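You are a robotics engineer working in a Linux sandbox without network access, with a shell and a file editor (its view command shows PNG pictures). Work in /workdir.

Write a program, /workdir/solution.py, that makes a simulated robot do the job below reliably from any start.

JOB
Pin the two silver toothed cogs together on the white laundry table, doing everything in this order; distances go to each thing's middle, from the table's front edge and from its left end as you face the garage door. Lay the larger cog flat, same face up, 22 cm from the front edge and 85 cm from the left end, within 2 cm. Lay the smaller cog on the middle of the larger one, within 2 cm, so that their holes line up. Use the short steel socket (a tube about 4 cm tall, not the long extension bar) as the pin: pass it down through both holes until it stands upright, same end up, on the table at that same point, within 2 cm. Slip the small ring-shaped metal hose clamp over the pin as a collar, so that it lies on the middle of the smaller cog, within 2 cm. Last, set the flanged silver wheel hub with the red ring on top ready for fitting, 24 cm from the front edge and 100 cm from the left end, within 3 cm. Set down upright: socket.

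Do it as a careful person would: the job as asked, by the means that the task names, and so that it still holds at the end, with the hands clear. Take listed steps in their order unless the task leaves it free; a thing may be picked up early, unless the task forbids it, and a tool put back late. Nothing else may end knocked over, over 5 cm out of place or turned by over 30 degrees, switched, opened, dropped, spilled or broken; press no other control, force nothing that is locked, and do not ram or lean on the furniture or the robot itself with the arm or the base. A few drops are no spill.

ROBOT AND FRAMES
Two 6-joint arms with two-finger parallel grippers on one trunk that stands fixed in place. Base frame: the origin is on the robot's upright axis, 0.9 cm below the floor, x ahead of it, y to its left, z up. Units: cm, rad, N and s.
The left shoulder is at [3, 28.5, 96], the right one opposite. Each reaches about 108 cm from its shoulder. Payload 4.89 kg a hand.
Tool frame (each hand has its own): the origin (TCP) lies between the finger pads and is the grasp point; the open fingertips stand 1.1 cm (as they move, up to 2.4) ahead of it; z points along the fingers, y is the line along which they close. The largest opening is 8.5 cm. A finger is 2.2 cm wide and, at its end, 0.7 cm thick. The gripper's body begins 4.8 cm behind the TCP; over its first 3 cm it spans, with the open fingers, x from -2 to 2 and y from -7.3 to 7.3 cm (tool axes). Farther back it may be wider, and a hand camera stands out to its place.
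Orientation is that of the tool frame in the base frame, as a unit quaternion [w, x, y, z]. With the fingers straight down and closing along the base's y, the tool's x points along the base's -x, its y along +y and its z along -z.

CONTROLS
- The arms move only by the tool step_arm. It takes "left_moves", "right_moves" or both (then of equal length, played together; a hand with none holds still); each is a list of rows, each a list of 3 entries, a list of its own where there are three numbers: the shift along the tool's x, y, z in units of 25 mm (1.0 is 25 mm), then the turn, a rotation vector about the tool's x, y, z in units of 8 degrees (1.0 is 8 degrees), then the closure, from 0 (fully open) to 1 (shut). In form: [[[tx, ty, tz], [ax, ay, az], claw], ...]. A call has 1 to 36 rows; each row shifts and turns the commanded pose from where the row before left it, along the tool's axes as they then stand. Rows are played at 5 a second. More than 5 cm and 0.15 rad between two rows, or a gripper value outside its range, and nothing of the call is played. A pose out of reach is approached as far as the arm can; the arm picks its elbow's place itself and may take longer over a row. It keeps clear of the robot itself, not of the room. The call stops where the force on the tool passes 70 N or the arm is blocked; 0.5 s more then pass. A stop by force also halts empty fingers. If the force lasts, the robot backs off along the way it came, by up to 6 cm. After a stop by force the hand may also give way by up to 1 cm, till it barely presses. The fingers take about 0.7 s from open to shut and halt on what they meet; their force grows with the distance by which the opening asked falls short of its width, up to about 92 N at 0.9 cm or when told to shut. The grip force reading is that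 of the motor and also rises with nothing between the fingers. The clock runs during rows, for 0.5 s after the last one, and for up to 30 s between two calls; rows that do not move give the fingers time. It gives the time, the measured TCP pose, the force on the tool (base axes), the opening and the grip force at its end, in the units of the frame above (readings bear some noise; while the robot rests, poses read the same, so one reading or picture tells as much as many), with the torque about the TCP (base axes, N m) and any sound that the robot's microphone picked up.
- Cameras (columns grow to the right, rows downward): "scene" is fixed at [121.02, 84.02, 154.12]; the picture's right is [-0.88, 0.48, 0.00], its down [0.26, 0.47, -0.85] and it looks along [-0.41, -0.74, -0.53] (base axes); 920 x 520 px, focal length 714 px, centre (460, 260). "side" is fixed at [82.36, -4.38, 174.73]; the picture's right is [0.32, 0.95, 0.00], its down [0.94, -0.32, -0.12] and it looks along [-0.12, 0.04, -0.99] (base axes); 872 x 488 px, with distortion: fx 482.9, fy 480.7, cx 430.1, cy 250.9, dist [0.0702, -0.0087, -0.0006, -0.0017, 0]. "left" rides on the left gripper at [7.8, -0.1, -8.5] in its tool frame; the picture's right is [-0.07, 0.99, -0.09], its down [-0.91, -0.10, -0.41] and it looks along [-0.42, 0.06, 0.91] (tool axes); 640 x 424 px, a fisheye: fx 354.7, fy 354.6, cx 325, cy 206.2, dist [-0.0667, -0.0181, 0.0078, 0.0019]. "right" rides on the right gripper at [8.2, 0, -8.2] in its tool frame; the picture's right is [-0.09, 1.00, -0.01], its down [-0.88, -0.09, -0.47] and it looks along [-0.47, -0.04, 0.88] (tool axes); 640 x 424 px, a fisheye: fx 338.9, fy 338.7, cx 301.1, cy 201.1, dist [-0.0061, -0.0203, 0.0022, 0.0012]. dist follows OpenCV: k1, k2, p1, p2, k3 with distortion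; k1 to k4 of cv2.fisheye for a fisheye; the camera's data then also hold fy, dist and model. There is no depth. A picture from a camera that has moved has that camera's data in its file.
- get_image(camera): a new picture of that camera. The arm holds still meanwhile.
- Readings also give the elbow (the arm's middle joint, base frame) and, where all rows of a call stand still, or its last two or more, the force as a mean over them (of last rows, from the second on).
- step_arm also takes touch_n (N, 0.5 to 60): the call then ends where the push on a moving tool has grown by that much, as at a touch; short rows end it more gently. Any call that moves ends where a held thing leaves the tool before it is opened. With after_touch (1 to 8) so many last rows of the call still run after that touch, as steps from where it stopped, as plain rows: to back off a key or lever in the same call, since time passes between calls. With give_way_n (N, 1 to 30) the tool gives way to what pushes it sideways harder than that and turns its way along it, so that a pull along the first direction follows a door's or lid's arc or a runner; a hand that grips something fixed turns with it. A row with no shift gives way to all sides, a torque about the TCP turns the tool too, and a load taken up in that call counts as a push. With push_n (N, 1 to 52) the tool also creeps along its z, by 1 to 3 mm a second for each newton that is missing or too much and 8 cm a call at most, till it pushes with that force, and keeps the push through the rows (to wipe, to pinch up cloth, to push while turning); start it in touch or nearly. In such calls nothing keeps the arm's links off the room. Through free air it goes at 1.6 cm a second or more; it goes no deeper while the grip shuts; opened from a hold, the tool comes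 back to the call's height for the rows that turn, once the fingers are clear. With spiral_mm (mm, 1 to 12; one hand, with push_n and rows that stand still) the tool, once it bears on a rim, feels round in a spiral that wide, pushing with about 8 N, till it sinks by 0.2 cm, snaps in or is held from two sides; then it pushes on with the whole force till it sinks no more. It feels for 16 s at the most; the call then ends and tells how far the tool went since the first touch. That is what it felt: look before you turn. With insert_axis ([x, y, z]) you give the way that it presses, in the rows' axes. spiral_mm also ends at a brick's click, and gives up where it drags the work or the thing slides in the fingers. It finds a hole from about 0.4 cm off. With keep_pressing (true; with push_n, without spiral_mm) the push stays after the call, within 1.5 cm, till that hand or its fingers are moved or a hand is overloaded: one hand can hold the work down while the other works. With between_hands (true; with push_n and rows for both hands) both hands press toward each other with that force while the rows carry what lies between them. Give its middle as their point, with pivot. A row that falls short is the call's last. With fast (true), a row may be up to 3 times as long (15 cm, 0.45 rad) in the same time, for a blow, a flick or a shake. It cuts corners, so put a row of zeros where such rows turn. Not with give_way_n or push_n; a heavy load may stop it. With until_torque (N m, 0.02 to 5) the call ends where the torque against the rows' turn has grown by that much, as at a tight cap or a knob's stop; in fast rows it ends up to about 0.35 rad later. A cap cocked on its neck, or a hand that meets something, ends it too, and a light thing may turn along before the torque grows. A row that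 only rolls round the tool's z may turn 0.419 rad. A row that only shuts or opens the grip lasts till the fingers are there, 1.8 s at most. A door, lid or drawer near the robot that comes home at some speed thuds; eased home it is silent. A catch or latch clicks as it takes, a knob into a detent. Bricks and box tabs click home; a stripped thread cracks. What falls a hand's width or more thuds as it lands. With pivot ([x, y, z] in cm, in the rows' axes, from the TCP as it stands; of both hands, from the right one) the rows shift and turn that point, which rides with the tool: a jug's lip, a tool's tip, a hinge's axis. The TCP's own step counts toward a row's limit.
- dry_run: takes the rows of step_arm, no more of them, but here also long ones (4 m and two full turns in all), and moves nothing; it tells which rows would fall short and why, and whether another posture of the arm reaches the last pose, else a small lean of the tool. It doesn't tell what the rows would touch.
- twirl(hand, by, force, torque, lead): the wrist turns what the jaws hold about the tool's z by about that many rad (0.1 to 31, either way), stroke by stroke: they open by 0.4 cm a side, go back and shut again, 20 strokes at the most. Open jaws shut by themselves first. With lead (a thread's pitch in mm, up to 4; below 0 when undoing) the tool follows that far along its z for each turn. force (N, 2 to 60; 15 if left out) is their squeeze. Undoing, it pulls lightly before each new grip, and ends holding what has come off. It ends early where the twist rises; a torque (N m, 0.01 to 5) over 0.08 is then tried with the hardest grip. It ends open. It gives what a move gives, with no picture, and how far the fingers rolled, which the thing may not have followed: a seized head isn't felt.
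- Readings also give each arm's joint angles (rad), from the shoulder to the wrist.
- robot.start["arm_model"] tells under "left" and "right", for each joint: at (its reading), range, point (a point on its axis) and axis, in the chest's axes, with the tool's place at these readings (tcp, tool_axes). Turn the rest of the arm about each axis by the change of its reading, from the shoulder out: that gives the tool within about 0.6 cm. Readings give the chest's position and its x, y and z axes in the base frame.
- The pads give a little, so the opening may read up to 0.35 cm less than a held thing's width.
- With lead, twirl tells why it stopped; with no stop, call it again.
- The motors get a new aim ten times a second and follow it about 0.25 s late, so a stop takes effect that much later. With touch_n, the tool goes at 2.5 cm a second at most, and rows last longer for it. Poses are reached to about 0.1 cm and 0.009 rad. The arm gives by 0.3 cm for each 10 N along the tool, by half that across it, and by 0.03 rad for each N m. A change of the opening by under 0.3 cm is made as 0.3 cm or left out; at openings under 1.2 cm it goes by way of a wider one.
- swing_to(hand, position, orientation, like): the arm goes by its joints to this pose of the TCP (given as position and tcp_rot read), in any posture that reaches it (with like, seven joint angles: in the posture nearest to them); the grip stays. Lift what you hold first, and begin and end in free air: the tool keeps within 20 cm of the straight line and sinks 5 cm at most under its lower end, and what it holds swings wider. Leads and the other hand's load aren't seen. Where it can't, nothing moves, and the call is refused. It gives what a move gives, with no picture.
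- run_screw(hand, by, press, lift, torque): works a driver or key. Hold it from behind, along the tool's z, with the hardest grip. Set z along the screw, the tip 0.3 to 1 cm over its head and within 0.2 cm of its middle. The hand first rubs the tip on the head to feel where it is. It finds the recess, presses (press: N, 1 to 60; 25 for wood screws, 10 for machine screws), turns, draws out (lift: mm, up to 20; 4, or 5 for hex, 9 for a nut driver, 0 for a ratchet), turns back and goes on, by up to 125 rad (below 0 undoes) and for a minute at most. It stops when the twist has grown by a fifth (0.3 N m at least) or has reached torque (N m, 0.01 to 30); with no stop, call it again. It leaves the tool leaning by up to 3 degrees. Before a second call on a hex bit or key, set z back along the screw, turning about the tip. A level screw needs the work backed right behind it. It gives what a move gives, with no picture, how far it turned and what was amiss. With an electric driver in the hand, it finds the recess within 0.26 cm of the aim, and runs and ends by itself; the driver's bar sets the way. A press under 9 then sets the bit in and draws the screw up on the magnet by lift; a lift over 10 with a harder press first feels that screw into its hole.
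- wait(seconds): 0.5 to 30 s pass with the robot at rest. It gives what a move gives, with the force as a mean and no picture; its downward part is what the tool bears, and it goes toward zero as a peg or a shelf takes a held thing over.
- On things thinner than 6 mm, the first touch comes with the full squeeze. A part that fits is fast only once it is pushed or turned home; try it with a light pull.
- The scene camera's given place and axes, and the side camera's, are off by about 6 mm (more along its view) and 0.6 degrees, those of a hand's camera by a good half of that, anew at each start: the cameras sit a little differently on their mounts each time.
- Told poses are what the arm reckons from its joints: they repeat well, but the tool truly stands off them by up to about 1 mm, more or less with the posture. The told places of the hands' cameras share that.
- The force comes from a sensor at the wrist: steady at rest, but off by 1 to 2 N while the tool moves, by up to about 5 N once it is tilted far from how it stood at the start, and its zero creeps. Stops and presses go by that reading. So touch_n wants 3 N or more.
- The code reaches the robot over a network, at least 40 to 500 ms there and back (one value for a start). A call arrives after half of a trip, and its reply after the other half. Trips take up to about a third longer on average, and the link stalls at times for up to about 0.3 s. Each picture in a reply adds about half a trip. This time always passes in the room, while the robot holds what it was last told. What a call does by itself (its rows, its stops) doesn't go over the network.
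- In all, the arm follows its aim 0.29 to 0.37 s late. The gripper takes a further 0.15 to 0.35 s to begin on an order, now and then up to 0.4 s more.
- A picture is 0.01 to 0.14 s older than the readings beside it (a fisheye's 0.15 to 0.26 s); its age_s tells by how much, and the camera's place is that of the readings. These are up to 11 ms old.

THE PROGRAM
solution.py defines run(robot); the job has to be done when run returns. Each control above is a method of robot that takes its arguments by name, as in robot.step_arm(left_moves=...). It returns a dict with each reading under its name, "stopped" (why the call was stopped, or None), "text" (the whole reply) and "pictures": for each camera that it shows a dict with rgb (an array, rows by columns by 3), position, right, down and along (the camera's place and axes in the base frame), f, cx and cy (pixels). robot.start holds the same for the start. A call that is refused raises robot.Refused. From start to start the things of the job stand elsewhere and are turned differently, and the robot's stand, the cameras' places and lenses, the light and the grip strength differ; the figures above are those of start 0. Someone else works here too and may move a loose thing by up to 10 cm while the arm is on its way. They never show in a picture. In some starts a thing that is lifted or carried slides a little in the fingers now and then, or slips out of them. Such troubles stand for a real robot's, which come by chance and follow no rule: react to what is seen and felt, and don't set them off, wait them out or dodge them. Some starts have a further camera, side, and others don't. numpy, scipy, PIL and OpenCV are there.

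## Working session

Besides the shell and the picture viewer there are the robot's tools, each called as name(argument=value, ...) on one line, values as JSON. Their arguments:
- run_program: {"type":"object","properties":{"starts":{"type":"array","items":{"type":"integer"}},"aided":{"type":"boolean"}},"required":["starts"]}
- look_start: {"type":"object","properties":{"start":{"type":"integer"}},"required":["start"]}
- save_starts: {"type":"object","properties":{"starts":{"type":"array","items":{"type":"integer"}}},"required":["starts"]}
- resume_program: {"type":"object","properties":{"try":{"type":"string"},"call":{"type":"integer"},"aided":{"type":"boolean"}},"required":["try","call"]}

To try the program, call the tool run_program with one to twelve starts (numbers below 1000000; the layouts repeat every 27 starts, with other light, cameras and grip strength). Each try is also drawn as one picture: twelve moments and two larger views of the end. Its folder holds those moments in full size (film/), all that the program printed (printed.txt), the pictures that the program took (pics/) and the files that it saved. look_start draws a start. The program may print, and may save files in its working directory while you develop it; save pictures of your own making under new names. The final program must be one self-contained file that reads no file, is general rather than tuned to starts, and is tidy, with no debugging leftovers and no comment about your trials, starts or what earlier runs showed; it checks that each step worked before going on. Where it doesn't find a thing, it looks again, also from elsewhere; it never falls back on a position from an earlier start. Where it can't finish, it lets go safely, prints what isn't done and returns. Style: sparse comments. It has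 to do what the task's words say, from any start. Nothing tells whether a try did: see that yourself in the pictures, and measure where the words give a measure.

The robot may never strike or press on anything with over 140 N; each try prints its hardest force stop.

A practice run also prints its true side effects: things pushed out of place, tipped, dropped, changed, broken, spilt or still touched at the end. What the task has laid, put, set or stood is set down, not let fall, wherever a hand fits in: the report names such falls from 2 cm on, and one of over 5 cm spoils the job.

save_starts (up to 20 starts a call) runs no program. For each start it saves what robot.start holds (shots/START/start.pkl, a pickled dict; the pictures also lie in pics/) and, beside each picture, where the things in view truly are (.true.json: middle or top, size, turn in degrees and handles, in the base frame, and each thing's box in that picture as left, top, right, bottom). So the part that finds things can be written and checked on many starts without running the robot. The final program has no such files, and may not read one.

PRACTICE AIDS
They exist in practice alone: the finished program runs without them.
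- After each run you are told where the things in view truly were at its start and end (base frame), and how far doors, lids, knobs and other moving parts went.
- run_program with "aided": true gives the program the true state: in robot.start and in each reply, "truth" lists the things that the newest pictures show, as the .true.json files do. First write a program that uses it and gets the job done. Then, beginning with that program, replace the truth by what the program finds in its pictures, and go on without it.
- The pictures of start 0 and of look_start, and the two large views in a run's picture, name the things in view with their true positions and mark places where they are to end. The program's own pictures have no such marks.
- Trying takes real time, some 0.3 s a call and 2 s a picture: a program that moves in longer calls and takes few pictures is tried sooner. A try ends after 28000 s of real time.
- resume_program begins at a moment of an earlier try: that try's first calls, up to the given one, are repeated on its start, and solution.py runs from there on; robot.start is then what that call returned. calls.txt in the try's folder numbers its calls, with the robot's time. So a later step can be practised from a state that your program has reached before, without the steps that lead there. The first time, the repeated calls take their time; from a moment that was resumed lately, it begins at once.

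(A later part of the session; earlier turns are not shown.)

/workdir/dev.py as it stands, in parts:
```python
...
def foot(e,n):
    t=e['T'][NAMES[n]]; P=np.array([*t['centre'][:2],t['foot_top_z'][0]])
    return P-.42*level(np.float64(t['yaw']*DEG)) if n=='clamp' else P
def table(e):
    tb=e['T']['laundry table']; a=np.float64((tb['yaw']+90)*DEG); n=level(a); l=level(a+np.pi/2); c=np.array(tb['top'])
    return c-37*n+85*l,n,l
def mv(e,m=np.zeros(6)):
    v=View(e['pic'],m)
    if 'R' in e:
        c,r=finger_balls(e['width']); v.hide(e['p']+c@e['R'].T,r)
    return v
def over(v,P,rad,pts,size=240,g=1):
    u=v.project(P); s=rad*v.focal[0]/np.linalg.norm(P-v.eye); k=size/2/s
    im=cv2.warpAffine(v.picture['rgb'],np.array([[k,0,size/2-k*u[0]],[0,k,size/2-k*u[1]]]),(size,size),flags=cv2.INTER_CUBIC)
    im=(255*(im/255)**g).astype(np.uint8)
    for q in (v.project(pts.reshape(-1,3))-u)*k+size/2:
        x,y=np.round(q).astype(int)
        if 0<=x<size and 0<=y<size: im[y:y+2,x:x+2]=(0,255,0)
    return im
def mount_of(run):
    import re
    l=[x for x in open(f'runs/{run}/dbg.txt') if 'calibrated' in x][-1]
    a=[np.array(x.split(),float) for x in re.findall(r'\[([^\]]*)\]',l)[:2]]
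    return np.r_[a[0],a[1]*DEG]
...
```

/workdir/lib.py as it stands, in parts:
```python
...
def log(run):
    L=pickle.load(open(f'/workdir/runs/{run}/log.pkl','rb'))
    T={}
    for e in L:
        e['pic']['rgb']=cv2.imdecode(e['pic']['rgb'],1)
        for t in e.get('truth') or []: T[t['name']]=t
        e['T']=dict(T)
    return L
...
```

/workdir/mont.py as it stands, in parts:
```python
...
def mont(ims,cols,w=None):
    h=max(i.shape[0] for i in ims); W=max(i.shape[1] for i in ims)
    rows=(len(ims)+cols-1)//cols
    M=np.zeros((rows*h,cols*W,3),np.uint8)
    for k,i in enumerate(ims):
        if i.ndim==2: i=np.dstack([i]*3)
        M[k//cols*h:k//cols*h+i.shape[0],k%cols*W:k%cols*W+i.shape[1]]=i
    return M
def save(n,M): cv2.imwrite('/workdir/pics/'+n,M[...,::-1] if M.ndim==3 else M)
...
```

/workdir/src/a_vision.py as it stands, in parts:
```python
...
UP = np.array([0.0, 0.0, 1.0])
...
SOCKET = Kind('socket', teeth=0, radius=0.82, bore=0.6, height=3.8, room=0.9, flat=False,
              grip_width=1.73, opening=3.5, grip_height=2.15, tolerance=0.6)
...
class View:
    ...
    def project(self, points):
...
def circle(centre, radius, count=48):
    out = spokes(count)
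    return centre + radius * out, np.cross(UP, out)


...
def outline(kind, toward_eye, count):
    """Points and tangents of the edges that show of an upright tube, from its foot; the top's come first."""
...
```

```bash
cd /workdir && cat src/c_job.py
```

```text
class Grip:
    """A way to hold a thing: the hand's tilt and widths, and where the thing's foot is from the TCP."""

    def __init__(self, kind, tilt, aside=0.0):
        self.kind, self.tilt = kind, tilt
        self.width, self.opening = kind.grip_width + 2 * abs(aside), kind.opening + 2 * abs(aside)
        tips = np.array([1.3 * np.sin(tilt), aside, kind.grip_height + 1.1 * np.sin(tilt)])
        self.foot = attitude(0, tilt)[:, 2] * tip_ahead(self.width) - tips

    def pose(self, place, heading):
        return Pose(place - rot(heading * UP) @ self.foot, heading, self.tilt)

    def place(self, arm):
        return arm.p + arm.R @ attitude(0, self.tilt).T @ self.foot

    def balls(self, width):
        """The hand's balls from the thing's foot, at heading 0."""
        centres, radii = finger_balls(width)
        return centres @ attitude(0, self.tilt).T - self.foot, radii


class Job:
    def __init__(self, robot):
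        self.robot = robot
        self.left, self.right = Arm(robot, 'left'), Arm(robot, 'right')
        self.arm = self.right
        self.places, self.laid = {}, set()
        self.z = self.goal = self.hub_goal = self.inward = self.leftward = self.overview = None

    def on_table(self, spot):
        return at_height(spot, self.z)

    def depth(self, spots):
        return (spots - self.goal) @ self.inward + GOAL[0]

    def survey(self):
        arms = {arm.side: arm for arm in (self.left, self.right)}
        views = [arms[name].view(picture) if name in arms else View(picture)
                 for name, picture in self.robot.start['pictures'].items()]
        for bearing in (0, 40, -15, None):
            if close := self.approach(views):
                return self.measure_table(close)
            if bearing is None:
                raise Trouble('the cogs were not found')
            for arm in arms.values():
                self.arm.park()
                self.arm = arm
                views.append(arm.look_down(self.on_table(arm.shoulder + 65 * level(-arm.sign * bearing * DEG)), 55))

    def approach(self, views):
        """Brings the nearer arm over the cogs and calibrates its camera there; gives its high views."""
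        score, places = first_guess(views)
        note('first', score, *places)  # DEV
        centre = (places[0] + places[1]) / 2
        self.z = centre[2]
        self.arm, idle = sorted((self.left, self.right), key=lambda arm: apart(arm.shoulder, np.mean(places, axis=0)))
        idle.park()
        across = level(self.arm.bearing(centre) + np.pi / 2)
        close = [self.arm.look_down(centre + side * across, 48, tilt=18) for side in (-14, 14)]
        score, places = first_guess(close + [view for view in views if not view.fisheye])
        note('second', score, *places)  # DEV
        if not self.calibrate_camera(places[0]):
            return None
        for view in close:
            view.remount(self.arm.mount)
        return close

    def calibrate_camera(self, place):
        arm, sightings = self.arm, []
        across = level(arm.bearing(place) + np.pi / 2)
        for side, height, twist, tilt in ((0, 36, 15, 24), (10, 25, 15, 24), (0, 23, 15, 44), (-10, 23, 15, 24),
                                          (0, 22, 15, 5), (0, 22, 105, 12), (0, 22, 195, 10), (0, 36, 195, 15)):
            seen = sight(arm.look_down(place + side * across, height, twist, tilt), LARGE, place, 3)
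            note('cal', seen.place, seen.size, seen.score, toothing(seen, LARGE))  # DEV
            if seen.score > 0.15 and (sightings or convincing(seen, LARGE)):
                sightings.append(seen)
                mount, place, miss = calibrate(sightings, LARGE)
            elif not sightings:
                return False
        note('calibrated', mount[:3], mount[3:] / DEG, miss, calibrate.x[9:], err=(LARGE, place))  # DEV
        if len(sightings) < 6 or miss > 3:
            return False
        arm.mount, self.z, self.places[LARGE] = mount, place[2], place
        return True

    def measure_table(self, views):
        cog = self.places[LARGE]
        votes, angle, front = front_edge(edge_marks(views, cog, 70), cog[None])
        note('front', votes, angle / DEG, front)  # DEV
        self.inward, self.leftward = level(angle), level(angle + np.pi / 2)

        def spot(depth, leftward):
            return self.on_table((front + depth) * self.inward + leftward * self.leftward)

        views = []
        for beyond in (70, 95, 50):
            middle = spot(12, cog @ self.leftward + beyond)
            views.append(self.left.look_down(middle, 48, 170, 10))
            votes, end = left_end(edge_marks(views, middle, 70), angle, front, cog)
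            note('left end', votes, end)  # DEV
            if votes > 8:
                break
        if votes < 4:
            raise Trouble("the table's left end was not found")
        # Seen with the wrist turned either way, most of the error in the camera's mount cancels.
        views = [self.left.look_down(spot(15, end - 18), 42, twist, 18) for twist in (225, 120, 15)]
        end += agreed_edge_offset(views, spot(GOAL[0], end), angle + np.pi / 2)
        if self.arm is self.right:
            self.left.park()
        edge = spot(0, end - GOAL[1])
        front -= agreed_edge_offset([self.arm.look_down(edge + 18 * self.inward, 40, tilt=3)], edge, angle + np.pi)
        self.goal, self.hub_goal = (spot(depth, end - along) for depth, along in (GOAL, HUB_GOAL))
        note('goal', self.goal, self.hub_goal, goal=self.goal)  # DEV

    def resting(self, kind, spot):
        """The place of a thing at this spot: on the table, or on the cogs that lie there."""
        place = self.on_table(spot)
        for cog in COGS[:KINDS.index(kind)]:
            if cog in self.places and (0.35 if kind is SOCKET else 0) <= apart(spot, self.places[cog]) < cog.radius:
                place[2] = self.places[cog][2] + cog.height
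        return place

    def recognise(self, view, kind, guess):
        for half in (0.6, 3.5):
            seen = sight(view, kind, guess, half)
            if kind not in self.laid:
                seen = sight(view, kind, self.resting(kind, seen.place), 0.4)
            note('  seen', kind.name, half, seen.size, seen.score, kind.teeth and toothing(seen, kind), err=(kind, seen.place))  # DEV
            if convincing(seen, kind):
                return seen
        return None

    def inspect(self, kind, guess, height=CLOSE):
        """Looks at a thing from straight above and notes its place."""
        for _ in range(3):
            seen = self.recognise(self.arm.look_down(self.on_table(guess), height), kind, guess)
            if not seen:
                return None
            self.places[kind] = seen.place
            if apart(seen.place, guess) < 1.5:
                break
            guess = seen.place
        return seen

    def seek(self, kind, views=()):
        """Searches the table for a thing, first in the given views and then from other sides."""
        self.places.pop(kind, None)
        self.laid.discard(kind)
        cells = grid(self.goal, 55, 0.25)
        allowed = (np.abs(self.depth(cells) - 28) < 28) & (np.abs((cells - self.goal) @ self.leftward) < 42)
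        for spots, twist in (((), 0), (((-6, 0), (16, 0)), 15), (((4, -18), (4, 18)), 15), (((16, 0), (-6, 0)), 150)):
            views = [self.arm.look_down(self.goal + depth * self.inward + side * self.leftward, HIGH, twist)
                     for depth, side in spots] or views
            if views and any(self.inspect(kind, guess, 34) for guess in likely_places(views, kind, cells, allowed)):
                return
        raise Trouble(f'the {kind.name} was not found')

    def locate(self, kind):
        for _ in range(4):
            if seen := self.inspect(kind, self.places[kind]):
                return seen
            self.seek(kind)
        raise Trouble(f'the {kind.name} was not seen clearly')

    def review(self):
        """Checks from high up that everything is where it was, and seeks what is not."""
        self.overview = view = self.arm.look_down(self.goal + 5 * self.inward, HIGH)
        for kind in (SOCKET, CLAMP, HUB) if self.done(CLAMP) else KINDS:
            place = self.places.get(kind)
            if place is None or sight(view, kind, place, 0.5).score < 0.1 and not self.inspect(kind, place):
                self.seek(kind, [view])

    def target(self, kind):
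        if kind in (LARGE, HUB):
            return self.goal if kind is LARGE else self.hub_goal
        if kind is SMALL:
            return self.places[LARGE] + LARGE.height * UP
        if kind is SOCKET:
            return self.on_table((self.places[LARGE] + self.places[SMALL]) / 2)
        return self.places[SOCKET] + (LARGE.height + SMALL.height) * UP

    def done(self, kind):
        if kind not in self.laid:
            return False
        built_on = not self.laid.isdisjoint(KINDS[KINDS.index(kind) + 1:])
        return apart(self.places[kind], self.target(kind)) < (1.4 if built_on else kind.tolerance)

    def grips(self, kind, view):
        place = self.places[kind]
        if kind is CLAMP:
            housing = housing_angle(view, place)[0]
            sides = [(housing + turn * DEG, 0) for turn in (-15, 0, 15, 165, 180, 195)]
            sides += [(housing - 90 * DEG, 0.42), (housing + 90 * DEG, -0.42)]
        else:
            sides = [(self.arm.heading(place, twist), 0) for twist in TWISTS]
        return [(Grip(kind, tilt, aside), heading) for tilt in np.arange(0, 61, 5) * DEG for heading, aside in sides]

    def crowding(self, grip, place, heading):
        """By how much the opened hand comes too near to the other things."""
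        centres, radii = grip.balls(grip.opening)
        centres = place + centres @ rot(heading * UP).T
        gaps = [np.maximum(apart(centres, at) - other.room - 0.8, centres[:, 2] - at[2] - other.height) - radii
                for other, at in self.places.items() if other is not grip.kind]
        return max(0, -np.min(gaps))

    def workable(self, grip, place, heading):
        lift = self.z + CLEAR - place[2] - grip.kind.grip_height
        return all(self.arm.reaches(grip.pose(place + up * UP, heading)) for up in (lift, 0))

    def plan(self, kind, view, target):
        """The handiest grip, with the headings for taking the thing and for setting it down."""
        arm, place = self.arm, self.places[kind]

        def taking_cost(option):
            grip, heading = option
            pose = grip.pose(place, heading)
            R = attitude(heading, grip.tilt)
            tips = np.array([place + R @ [x, y * (grip.opening / 2 + 0.7), 0] for x in (-1, 0, 1) for y in (-1, 1)])
            camera = grid(self.on_table(pose.p + R @ arm.eye) + 3 * level(heading), 2, 1)
            beside = view.clutter(camera) * (apart(camera, place) > kind.room + 3)
            return (abs(grip.tilt - (0 if kind.flat else 15 * DEG)) / (20 * DEG) + arm.twist(place, heading) / 5
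                    + 5 * self.crowding(grip, place, heading) + kind.flat * view.clutter(tips).mean()
                    + 1.5 * beside.mean() + 0.7 * (grip.width - kind.grip_width))

        for grip, heading in sorted(self.grips(kind, view), key=taking_cost):
            if self.workable(grip, place, heading):
                costs = [5 * self.crowding(grip, target, arm.heading(target, twist))
                         + abs(twist - arm.twist(place, heading)) / 5 for twist in TWISTS]
                for twist in TWISTS[np.argsort(costs)]:
                    if self.workable(grip, target, arm.heading(target, twist)):
                        note('plan', kind.name, grip.tilt / DEG, arm.twist(place, heading) / DEG, twist / DEG, grip.width, taking_cost((grip, heading)))  # DEV
                        return grip, heading, arm.heading(target, twist)
        raise Trouble(f'the {kind.name} or its place is out of reach')

    def route(self, grip, start, start_heading, end, end_heading):
        """Poses that carry a thing low over the table, round or over what stands in the way."""
        arm, low, margin = self.arm, self.z + 1.7, 0.7 if grip.kind.flat else 1.1
        centres, radii = grip.balls(grip.width)
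        bottoms = np.r_[centres[:, 2] - radii, 0]
        centres, radii = np.vstack([centres, np.zeros(3)]), np.r_[radii, grip.kind.room]
        twists = arm.twist(start, start_heading), arm.twist(end, end_heading)

        def path(via):
            places = np.vstack([np.linspace(a, b, int(apart(a, b) / 1.2) + 1, endpoint=False)
                                for a, b in ((start, via), (via, end))] + [end])
            places[:, 2] = self.z
            headings = arm.heading(places, np.linspace(*twists, len(places)))
            cost = (apart(start, via) + apart(via, end)) * (1 + 0.5 * self.overview.clutter(places).mean())
            balls = places[:, None] + [centres @ rot(heading * UP).T for heading in headings]
            places[:, 2] = low
            for other, at in self.places.items():
                near = (apart(balls, at) < radii + other.room + 0.8) & (other is not grip.kind)
                places[:, 2] = np.maximum(places[:, 2], (near * (at[2] + other.height + margin - bottoms)).max(1))
            places[:, 2] = ndimage.maximum_filter1d(places[:, 2], 3)
            return cost + 1.5 * (places[:, 2] - low).sum(), places, headings

        vias = grid((start + end) / 2, 16, 2).reshape(-1, 3)
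        for _, places, headings in sorted(map(path, vias[self.depth(vias) > 6]), key=lambda found: found[0]):
            poses = [grip.pose(*stop) for stop in zip(places, headings)]
            if all(arm.reaches(pose) for pose in poses[::4]):
                note('route', len(poses), apart(start, end), places[:, 2] - self.z)  # DEV
                return poses
        raise Trouble(f'there is no way to carry the {grip.kind.name}')

    def take(self, grip, heading):
        arm, kind = self.arm, grip.kind
        place = self.places[kind]
        z = grip.pose(place, heading).p[2]
        arm.travel(grip.pose(self.on_table(place) + (CLEAR - kind.grip_height) * UP, heading))
        arm.grip(grip.opening)
        if arm.move(grip.pose(place + (kind.height + 1 - kind.grip_height) * UP, heading), pace=0.5, touch_n=8):
            return False
        seen = sight(arm.look(), kind, place, 1)
        note('  hover', seen.score, seen.place - place, err=(kind, place))  # DEV
        if seen.score < 0.12 or apart(seen.place, place) > 0.7:
            return False
        if kind.flat:
            # The fingertips feel for what the thing lies on, and they advance as they close.
            advance = (tip_ahead(grip.width) - tip_ahead(arm.width)) * np.cos(grip.tilt) + kind.grip_height
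            arm.move_to_height(z - advance - 0.4, pace=0.2, touch_n=4)
            felt = arm.p[2] + advance
            note('  felt', felt - z)  # DEV
            if felt > z + 0.6:
                return False
            arm.move_to_height(felt)
        elif arm.move_to_height(z, pace=0.4, touch_n=5):
            return False
        arm.grip(grip.width - 1)
        note('  width', arm.width, err=(kind, grip.place(arm)))  # DEV
        grip.foot[0] += (place - grip.place(arm)) @ level(heading)
        grip.foot[2] = place[2] - arm.p[2]
        return self.holds(grip)

    def holds(self, grip):
        return abs(self.arm.width - grip.width) < 0.45

    def carry(self, grip, *ends):
        return not self.arm.move(*self.route(grip, *ends), pace=1.3) and self.holds(grip)

    def check_hold(self, grip, heading):
        expected = grip.place(self.arm)
        seen = sight_held(self.arm.look(), grip.kind, expected)
        note('  in hand', seen.score, seen.size, seen.place - expected, err=(grip.kind, expected))  # DEV
        slide = rot(-heading * UP) @ (seen.place - expected)
        if seen.score > 0.12:
            grip.foot += slide * (np.abs(slide) > 0.18)

    def lower(self, grip, target, heading, feel_round):
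        """Lowers the held thing till it touches; true if that is at the target's height."""
        arm = self.arm
        offsets = [np.zeros(3)] * 2 + ([*0.2 * spokes(6), *0.4 * spokes(10)] if feel_round else [])
        for offset in offsets:
            pose = grip.pose(target + offset, heading)
            if offset.any():
                arm.move(pose._replace(p=at_height(pose.p, arm.p[2])))
            arm.move(pose._replace(p=pose.p - 0.7 * UP), pace=0.2, touch_n=4)
            above = arm.p[2] - pose.p[2]
            note('  lowered', offset, above, err=(grip.kind, grip.place(arm)))  # DEV
            if above < 0.45 or not self.holds(grip):
                return abs(above) < 0.45 and self.holds(grip)
            arm.move_to_height(arm.p[2] + 0.3)
        return False

    def let_go(self, opening=OPEN):
        arm = self.arm
        arm.grip(opening)
        arm.move_to_height(max(arm.p[2], self.z + CLEAR + tip_ahead(opening)), pace=1.5)
        arm.grip(OPEN)

    def set_down(self):
        self.arm.move_to_height(self.z, pace=0.2, touch_n=4)

    def transfer(self, kind, target):
        """Moves a thing to the target; true if it was set down there."""
        arm = self.arm
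        self.laid.discard(kind)
        view = self.locate(kind).view
        source = self.places[kind]
        grip, heading, end_heading = self.plan(kind, view, target)
        arrived = False
        if self.take(grip, heading):
            if self.carry(grip, source, heading, target, end_heading):
                self.check_hold(grip, end_heading)
                arrived = self.lower(grip, target, end_heading, kind in (SOCKET, CLAMP))
                if not arrived and self.holds(grip):
                    self.carry(grip, target, end_heading, source, heading)
            if not arrived and self.holds(grip):
                self.set_down()
            self.places[kind] = target if arrived else self.resting(kind, grip.place(arm))
        self.let_go(grip.opening)
        return arrived

    def free_spot(self, kind):
        spots = grid(self.goal, 28, 2).reshape(-1, 3)
        taken = [(self.goal, LARGE.room), (self.hub_goal, HUB.room)]
        taken += [(at, other.room) for other, at in self.places.items() if other is not kind]
        free = np.all([apart(spots, at) > room + kind.room + 3 for at, room in taken], axis=0)
        spots = spots[free & (np.abs(self.depth(spots) - 19) < 11)]
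        clutter = self.overview.clutter(spots[:, None] + grid(np.zeros(3), kind.room + 2, 1).reshape(-1, 3)).mean(1)
        return spots[np.argmin(apart(spots, self.places[kind]) + 100 * clutter)]

    def assemble(self):
        for _ in range(20):
            self.review()
            waiting = [kind for kind in KINDS if not self.done(kind)]
            if not waiting:
                return
            kind, target = waiting[0], self.target(waiting[0])
            in_the_way = [other for other in KINDS[KINDS.index(kind) + 1:]
                          if apart(self.places[other], target) < other.room + kind.room + 0.5]
            note('STEP', kind.name, [k.name for k in in_the_way])  # DEV
            if in_the_way:
                self.transfer(in_the_way[-1], self.free_spot(in_the_way[-1]))
            elif self.transfer(kind, target):
                self.laid.add(kind)
                view = self.locate(kind).view
                if kind is SMALL and (seen := self.recognise(view, LARGE, self.places[LARGE])):
                    self.places[LARGE] = seen.place
                note('  off', apart(self.places[kind], self.target(kind)))  # DEV
        raise Trouble('too many attempts failed')


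def run(robot):
    job = Job(robot)
    try:
        job.survey()
        job.assemble()
    except (Trouble, robot.Refused) as trouble:
        undone = ', '.join(kind.name for kind in KINDS if not job.done(kind))
        print(f'Stopped, as {trouble}. Not in place: {undone}.')
        if job.arm.claw:
            job.set_down()
            job.let_go()
```

```bash
cd /workdir && cat runs/010_start24/dbg.txt | cut -c1-220 | sed -n 1,200p; cat lib.py mont.py
```

```text
0/3 first 1.4 [79.17 -1.67 74.  ] [75.17  8.33 74.  ] [99.17 -9.17 74.  ]
5/5 second 1.82 [80. -2. 76.] [75.5  7.5 76. ] [99.  -9.5 76. ]
7/6 cal [80.02 -2.33 76.  ] 0.98 0.34 0.57
9/7 cal [80.02 -2.42 75.32] 1.01 0.27 0.33
11/8 cal [79.94 -2.3  75.58] 0.99 0.42 0.52
13/9 cal [79.95 -2.33 75.55] 0.99 0.44 0.37
15/10 cal [79.97 -2.27 75.61] 1.0 0.42 0.49
17/11 cal [79.94 -2.05 75.5 ] 1.0 0.41 0.49
19/12 cal [79.7  -2.1  75.52] 1.0 0.0 0.21
21/13 cal [79.64 -2.04 75.52] 0.99 0.33 0.54
21/13 calibrated [-0.04 -0.03  0.06] [-0.11 -0.31 -0.06] 0.27 [ 3.96 -0.11] ERR [ 0.04 -0.08  0.02] tilt 0
21/13 front 92.01 3.44 59.06
23/14 left end 31.61 70.54
29/17 edge offsets [-0.51  0.26 -0.51]
32/18 edge offsets [0.73]
32/18 goal [81.07 -9.87 75.52] [ 83.96 -24.72  75.52] GOALERR [ 0.02 -0.13  0.02]
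34/19   likely smaller cog [ 0.24  0.11  0.05  0.02  0.    0.   -0.    0.   -0.    0.  ]
36/20   seen smaller cog 0.6 1.0 0.41 0.58 ERR [-0.02 -0.04  0.02] tilt 0
36/20   likely socket [ 0.57  0.1   0.01  0.04  0.08  0.    0.04  0.02 -0.02  0.01]
38/21   seen socket 0.6 1.0 0.55 0 ERR [-0.05 -0.06  0.02] tilt 0
38/21   likely hose clamp [ 0.51  0.09  0.02  0.08  0.13 -0.    0.01  0.01  0.09 -0.01]
40/22   seen hose clamp 0.6 0.99 0.44 0 ERR [-0.04 -0.09  0.02] tilt 0
40/22   likely wheel hub [ 0.73  0.    0.    0.    0.   -0.    0.    0.    0.   -0.  ]
42/23   seen wheel hub 0.6 0.97 0.85 0 ERR [-0.01 -0.07  0.02] tilt 0
42/23 STEP larger cog []
44/24   seen larger cog 0.6 1.0 0.45 0.51 ERR [ 0.05 -0.08  0.02] tilt 0
44/24 plan larger cog 0.0 15.0 15.0 7.9 0.26
47/25   hover 0.48 [-0.05  0.02  0.  ] ERR [ 0.05 -0.08  0.02] tilt 0
48/25   felt 0.0
50/25   width 8.0 ERR [-0.05 -0.04  0.03] tilt 0
50/25 route 8 7.79 [1.7 1.7 1.7 1.7 1.7 1.7 1.7 1.7]
52/26   in hand 0.37 1.01 [ 0.   -0.01  0.  ] ERR [-0.04 -0.08  0.03] tilt 0
53/26   lowered [0. 0. 0.] -0.02 ERR [ 0.   -0.07 -0.  ] tilt 0
57/27   seen larger cog 0.6 1.0 0.42 0.52 ERR [-0.   -0.1   0.02] tilt 0
57/27   off 0.04
59/28 STEP smaller cog []
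61/29   seen smaller cog 0.6 1.0 0.47 0.52 ERR [ 0.01 -0.03  0.02] tilt 0
61/29 plan smaller cog 0.0 120.0 120.0 6.3 0.47
65/30   hover 0.44 [0.05 0.03 0.  ] ERR [ 0.01 -0.03  0.02] tilt 0
66/30   felt 0.09
68/30   width 6.36 ERR [ 0.05 -0.05  0.1 ] tilt 0
68/30 route 17 18.27 [1.7 1.7 1.7 1.7 1.7 1.7 1.7 1.7 1.7 1.7 1.7 1.7 1.7 1.7 1.7 1.7 1.7]
70/31   in hand 0.44 1.01 [-0.04  0.02  0.  ] ERR [ 0.05 -0.04  0.04] tilt 0
71/31   lowered [0. 0. 0.] 0.01 ERR [ 0.01 -0.03  0.03] tilt 0
76/32   seen smaller cog 0.6 0.99 0.32 0.54 ERR [-0.03 -0.09  0.02] tilt 0
76/32   seen larger cog 0.6 1.0 0.44 0.54 ERR [-0.   -0.11  0.02] tilt 0
76/32   off 0.11
78/33 STEP socket []
80/34   seen socket 0.6 0.99 0.53 0 ERR [-0.02 -0.03  0.02] tilt 0
80/34 plan socket 40.0 30.0 30.0 1.73 1.41
84/35   hover 0.51 [0.02 0.01 0.  ] ERR [-0.02 -0.03  0.02] tilt 0
86/35   width 1.72 ERR [ 0.02 -0.1  -0.01] tilt 0
86/35 route 20 21.83 [1.7 1.7 1.7 1.7 1.7 1.7 1.7 1.7 1.7 1.7 1.7 1.7 1.7 2.  2.9 2.9 2.9 2.9 2.9 2.9]
88/36   in hand 0.24 1.0 [ 0.02  0.03 -1.3 ] ERR [ 0.   -0.03 -0.01] tilt 0
89/36   lowered [0. 0. 0.] -0.75 ERR [ 0.02 -0.   -1.34] tilt 0
89/36 route 20 21.83 [2.9 2.9 2.9 2.9 2.9 2.9 2.  1.7 1.7 1.7 1.7 1.7 1.7 1.7 1.7 1.7 1.7 1.7 1.7 1.7]
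96/37 STEP socket []
98/38   seen socket 0.6 0.98 0.54 0 ERR [-0.03 -0.06  0.02] tilt 0
98/38 plan socket 40.0 30.0 30.0 1.73 1.42
102/39   hover 0.53 [ 0.01 -0.02  0.  ] ERR [-0.03 -0.06  0.02] tilt 0
104/39   width 1.72 ERR [-0.04 -0.08  0.04] tilt 0
104/39 route 20 21.87 [1.7 1.7 1.7 1.7 1.7 1.7 1.7 1.7 1.7 1.7 1.7 1.7 1.7 2.  2.9 2.9 2.9 2.9 2.9 2.9]
106/40   in hand 0.26 1.0 [ 0.02  0.02 -1.2 ] ERR [ 0.05 -0.   -0.06] tilt 0
107/40   lowered [0. 0. 0.] -0.64 ERR [-0.01 -0.02 -1.22] tilt 0
107/40 route 20 21.87 [2.9 2.9 2.9 2.9 2.9 2.9 2.  1.7 1.7 1.7 1.7 1.7 1.7 1.7 1.7 1.7 1.7 1.7 1.7 1.7]
114/41 STEP socket []
116/42   seen socket 0.6 0.99 0.54 0 ERR [-0.03 -0.08  0.02] tilt 0
116/42 plan socket 40.0 30.0 30.0 1.73 1.43
120/43   hover 0.53 [ 0.01 -0.01  0.  ] ERR [-0.03 -0.08  0.02] tilt 0
122/43   width 1.72 ERR [-0.04 -0.11 -0.01] tilt 0
122/43 route 20 21.79 [1.7 1.7 1.7 1.7 1.7 1.7 1.7 1.7 1.7 1.7 1.7 1.7 1.7 2.  2.9 2.9 2.9 2.9 2.9 2.9]
124/44   in hand 0.27 0.99 [ 0.02 -0.01 -1.3 ] ERR [-0.02 -0.06  0.02] tilt 0
125/44   lowered [0. 0. 0.] -0.75 ERR [-0.05 -0.02 -1.33] tilt 0
125/44 route 20 21.79 [2.9 2.9 2.9 2.9 2.9 2.9 2.  1.7 1.7 1.7 1.7 1.7 1.7 1.7 1.7 1.7 1.7 1.7 1.7 1.7]
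132/45 STEP socket []
134/46   seen socket 0.6 0.98 0.52 0 ERR [ 0.02 -0.05  0.02] tilt 0
134/46 plan socket 40.0 30.0 30.0 1.73 1.43
138/47   hover 0.51 [-0.    0.01  0.  ] ERR [ 0.02 -0.05  0.02] tilt 0
140/47   width 1.72 ERR [ 0.01 -0.04  0.02] tilt 0
140/47 route 20 21.71 [1.7 1.7 1.7 1.7 1.7 1.7 1.7 1.7 1.7 1.7 1.7 1.7 1.7 2.  2.9 2.9 2.9 2.9 2.9 2.9]
142/48   in hand 0.31 1.03 [ 0.03 -0.01  0.  ] ERR [ 0.   -0.09  0.  ] tilt 0
143/48   lowered [0. 0. 0.] 0.01 ERR [-0.03 -0.09  0.02] tilt 0
148/49   seen socket 0.6 1.0 0.55 0 ERR [-0.02 -0.05  0.02] tilt 0
148/49   off 0.05
150/50 STEP hose clamp []
152/51   seen hose clamp 0.6 0.98 0.46 0 ERR [ 0.03 -0.03  0.02] tilt 0
152/51 plan hose clamp 0.0 82.17 75.0 3.3 0.29
156/52   hover 0.39 [-0.03 -0.07  0.  ] ERR [ 0.03 -0.03  0.02] tilt 0
157/52   felt 0.08
159/52   width 3.31 ERR [-0.06  0.    0.06] tilt 0
159/52 route 17 17.77 [1.7 1.7 1.7 1.7 1.7 1.7 1.7 1.7 1.7 1.7 2.5 2.5 4.5 4.5 4.5 4.5 4.5]
161/53   in hand 0.3 1.03 [-0.01 -0.02  0.  ] ERR [-0.02 -0.09  0.07] tilt 0
162/53   lowered [0. 0. 0.] 0.02 ERR [ 0.03 -0.08  0.04] tilt 0
167/54   seen hose clamp 0.6 1.02 0.45 0 ERR [-0.01 -0.1   0.02] tilt 0
167/54   off 0.06
169/55 STEP wheel hub []
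171/56   seen wheel hub 0.6 0.98 0.9 0 ERR [ 0.03 -0.06  0.02] tilt 0
171/56 plan wheel hub 20.0 15.0 15.0 5.1 0.3
175/57   hover 0.87 [-0.03 -0.03  0.  ] ERR [ 0.03 -0.06  0.02] tilt 0
177/57   width 5.16 ERR [-0.05  0.01  0.04] tilt 0
177/57 route 20 21.52 [1.7 1.7 1.7 1.7 1.7 1.7 1.7 1.7 1.7 1.7 1.7 1.7 1.7 1.7 1.7 1.7 1.7 1.7 1.7 1.7]
179/58   in hand 0.87 1.0 [-0.04 -0.04 -0.1 ] ERR [-0.04 -0.04  0.03] tilt 1
180/58   lowered [0. 0. 0.] 0.0 ERR [-0.01 -0.04  0.02] tilt 0
185/59   seen wheel hub 0.6 0.98 0.9 0 ERR [ 0.03 -0.05  0.02] tilt 0
185/59   off 0.08
187/60 END 481.7
import pickle, json, glob, os, numpy as np
def load(i):
    d=pickle.load(open(f'/workdir/shots/{i}/start.pkl','rb'))
    T={}
    for f in glob.glob(f'/workdir/shots/{i}/pics/*.true.json'):
        for t in json.load(open(f))['things']:
            T[t['name']]=t
    return d,T
def ids(): return sorted(int(x) for x in os.listdir('/workdir/shots'))
import cv2
def log(run):
    L=pickle.load(open(f'/workdir/runs/{run}/log.pkl','rb'))
    T={}
    for e in L:
        e['pic']['rgb']=cv2.imdecode(e['pic']['rgb'],1)
        for t in e.get('truth') or []: T[t['name']]=t
        e['T']=dict(T)
    return L
def runs(pre): return sorted((os.path.basename(p) for q in pre for p in glob.glob(f'/workdir/runs/{q}*')),key=lambda s:(s[:3],int(s.split('start')[1])))
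NAMES=dict(large='large greasy cog',small='small greasy cog',socket='ten mm socket',clamp='hose clamp',hub='wheel hub')
from lib import *
import cv2,sys
def mont(ims,cols,w=None):
    h=max(i.shape[0] for i in ims); W=max(i.shape[1] for i in ims)
    rows=(len(ims)+cols-1)//cols
    M=np.zeros((rows*h,cols*W,3),np.uint8)
    for k,i in enumerate(ims):
        if i.ndim==2: i=np.dstack([i]*3)
        M[k//cols*h:k//cols*h+i.shape[0],k%cols*W:k%cols*W+i.shape[1]]=i
    return M
def save(n,M): cv2.imwrite('/workdir/pics/'+n,M[...,::-1] if M.ndim==3 else M)
def lab(im,s):
    im=np.ascontiguousarray(im).copy(); cv2.putText(im,str(s),(4,16),0,0.55,(255,255,0),2); return im
```

```bash
cd /workdir && head -30 runs/010_start23/dbg.txt | cut -c1-220; cat > t_le0.py <<'E'
from dev import *
L=log('010_start23')
ims=[]
for k in (14,15,16,17):
    e=L[k]; v=mv(e); c,n,l=table(L[0]); im=v.picture['rgb'].copy()
    for t in np.arange(0,74,4):
        for P in (c+t*n, c-t*l):
            u=v.project(P); cv2.circle(im,(int(u[0]),int(u[1])),1,(0,255,0),-1)
    ims.append(im)
save(mont(ims,2))
E
python3 t_le0.py
```

```text
0/3 first 1.38 [ 81.83 -33.5   76.5 ] [83.33 -9.   76.5 ] [104.33 -20.    76.5 ]
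5/5 second 1.75 [ 81.33 -34.    76.  ] [82.83 -9.   76.  ] [103.83 -20.    76.  ]
7/6 cal [ 81.67 -34.15  76.  ] 0.95 0.28 0.58
9/7 cal [ 81.71 -34.31  74.1 ] 1.0 0.26 0.4
11/8 cal [ 81.94 -34.09  74.44] 0.99 0.4 0.54
13/9 cal [ 81.67 -34.44  74.96] 0.97 0.28 0.41
15/10 cal [ 81.38 -34.29  75.21] 0.96 0.31 0.49
17/11 cal [ 81.85 -34.28  75.3 ] 0.96 0.38 0.53
19/12 cal [ 81.89 -33.93  75.29] 0.96 0.45 0.5
21/13 cal [ 81.9  -33.92  75.29] 0.97 0.35 0.55
21/13 calibrated [-0.1  -0.02 -0.9 ] [-0.15  0.04  0.06] 0.38 [ 3.96 -0.16] ERR [-0.02  0.11  0.09] tilt 0
21/13 front 72.04 -7.16 63.79
23/14 left end 8.73 112.85
29/17 edge offsets [0.46 2.58]
32/18 edge offsets [1.18]
32/18 goal [87.48 17.54 75.29] [87.6   2.41 75.29] GOALERR [-0.14 44.33  0.09]
36/20   seen larger cog 0.6 1.0 0.34 0.55 ERR [-0.04  0.12  0.09] tilt 0
36/20   likely smaller cog [ 0.02 -0.01  0.    0.01  0.01 -0.01  0.   -0.   -0.    0.  ]
38/21   seen smaller cog 0.6 1.0 0.01 0.2 ERR [29.77 36.64  0.09] tilt 0
38/21   seen smaller cog 3.5 1.01 0.06 0.19 ERR [32.34 37.13  0.09] tilt 0
42/23   likely smaller cog [ 0.01  0.   -0.   -0.    0.   -0.    0.    0.    0.01  0.  ]
46/25   likely smaller cog [ 0.1  -0.    0.    0.01  0.    0.    0.    0.    0.    0.  ]
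48/26   seen smaller cog 0.6 0.99 0.41 0.6 ERR [-0.14  0.01  0.09] tilt 0
48/26   likely socket [ 0.06  0.01 -0.04  0.04  0.01  0.01 -0.01  0.02 -0.01 -0.  ]
50/27   seen socket 0.6 1.01 0.06 0 ERR [21.73 28.21  0.09] tilt 0
50/27   seen socket 3.5 1.0 0.08 0 ERR [21.61 26.67  0.09] tilt 0
52/28   seen socket 0.6 1.0 0.0 0 ERR [23.09 38.04  0.09] tilt 0
52/28   seen socket 3.5 1.0 0.0 0 ERR [23.09 38.04  0.09] tilt 0
54/29   seen socket 0.6 1.0 -0.0 0 ERR [ 1.12 62.7   0.09] tilt 0
54/29   seen socket 3.5 0.98 0.08 0 ERR [-0.89 60.99  0.09] tilt 0Traceback (most recent call last):
  File "/workdir/t_le0.py", line 10, in <module>
    save(mont(ims,2))
    ~~~~^^^^^^^^^^^^^
TypeError: save() missing 1 required positional argument: 'M'
```

```bash
cd /workdir && sed -i "s/save(mont(ims,2))/save('m.png',mont(ims,2))/" t_le0.py && python3 t_le0.py && cat > t_h24.py <<'E'
from dev import *
run='010_start24'; L=log(run); m=mount_of(run); ims=[]
for k in (35,36,40,44,48):
    e=L[k]; v=mv(e,m); P=foot(e,'socket')
    ims.append(over(v,P+2.5*UP,3,P[None],360))
    ims.append(over(v,P+2.5*UP,3,P+outline(SOCKET,v.eye-P,48)[0],360))
save('m2.png',mont(ims,4))
E
python3 t_h24.py
```

```text
(no output)
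```

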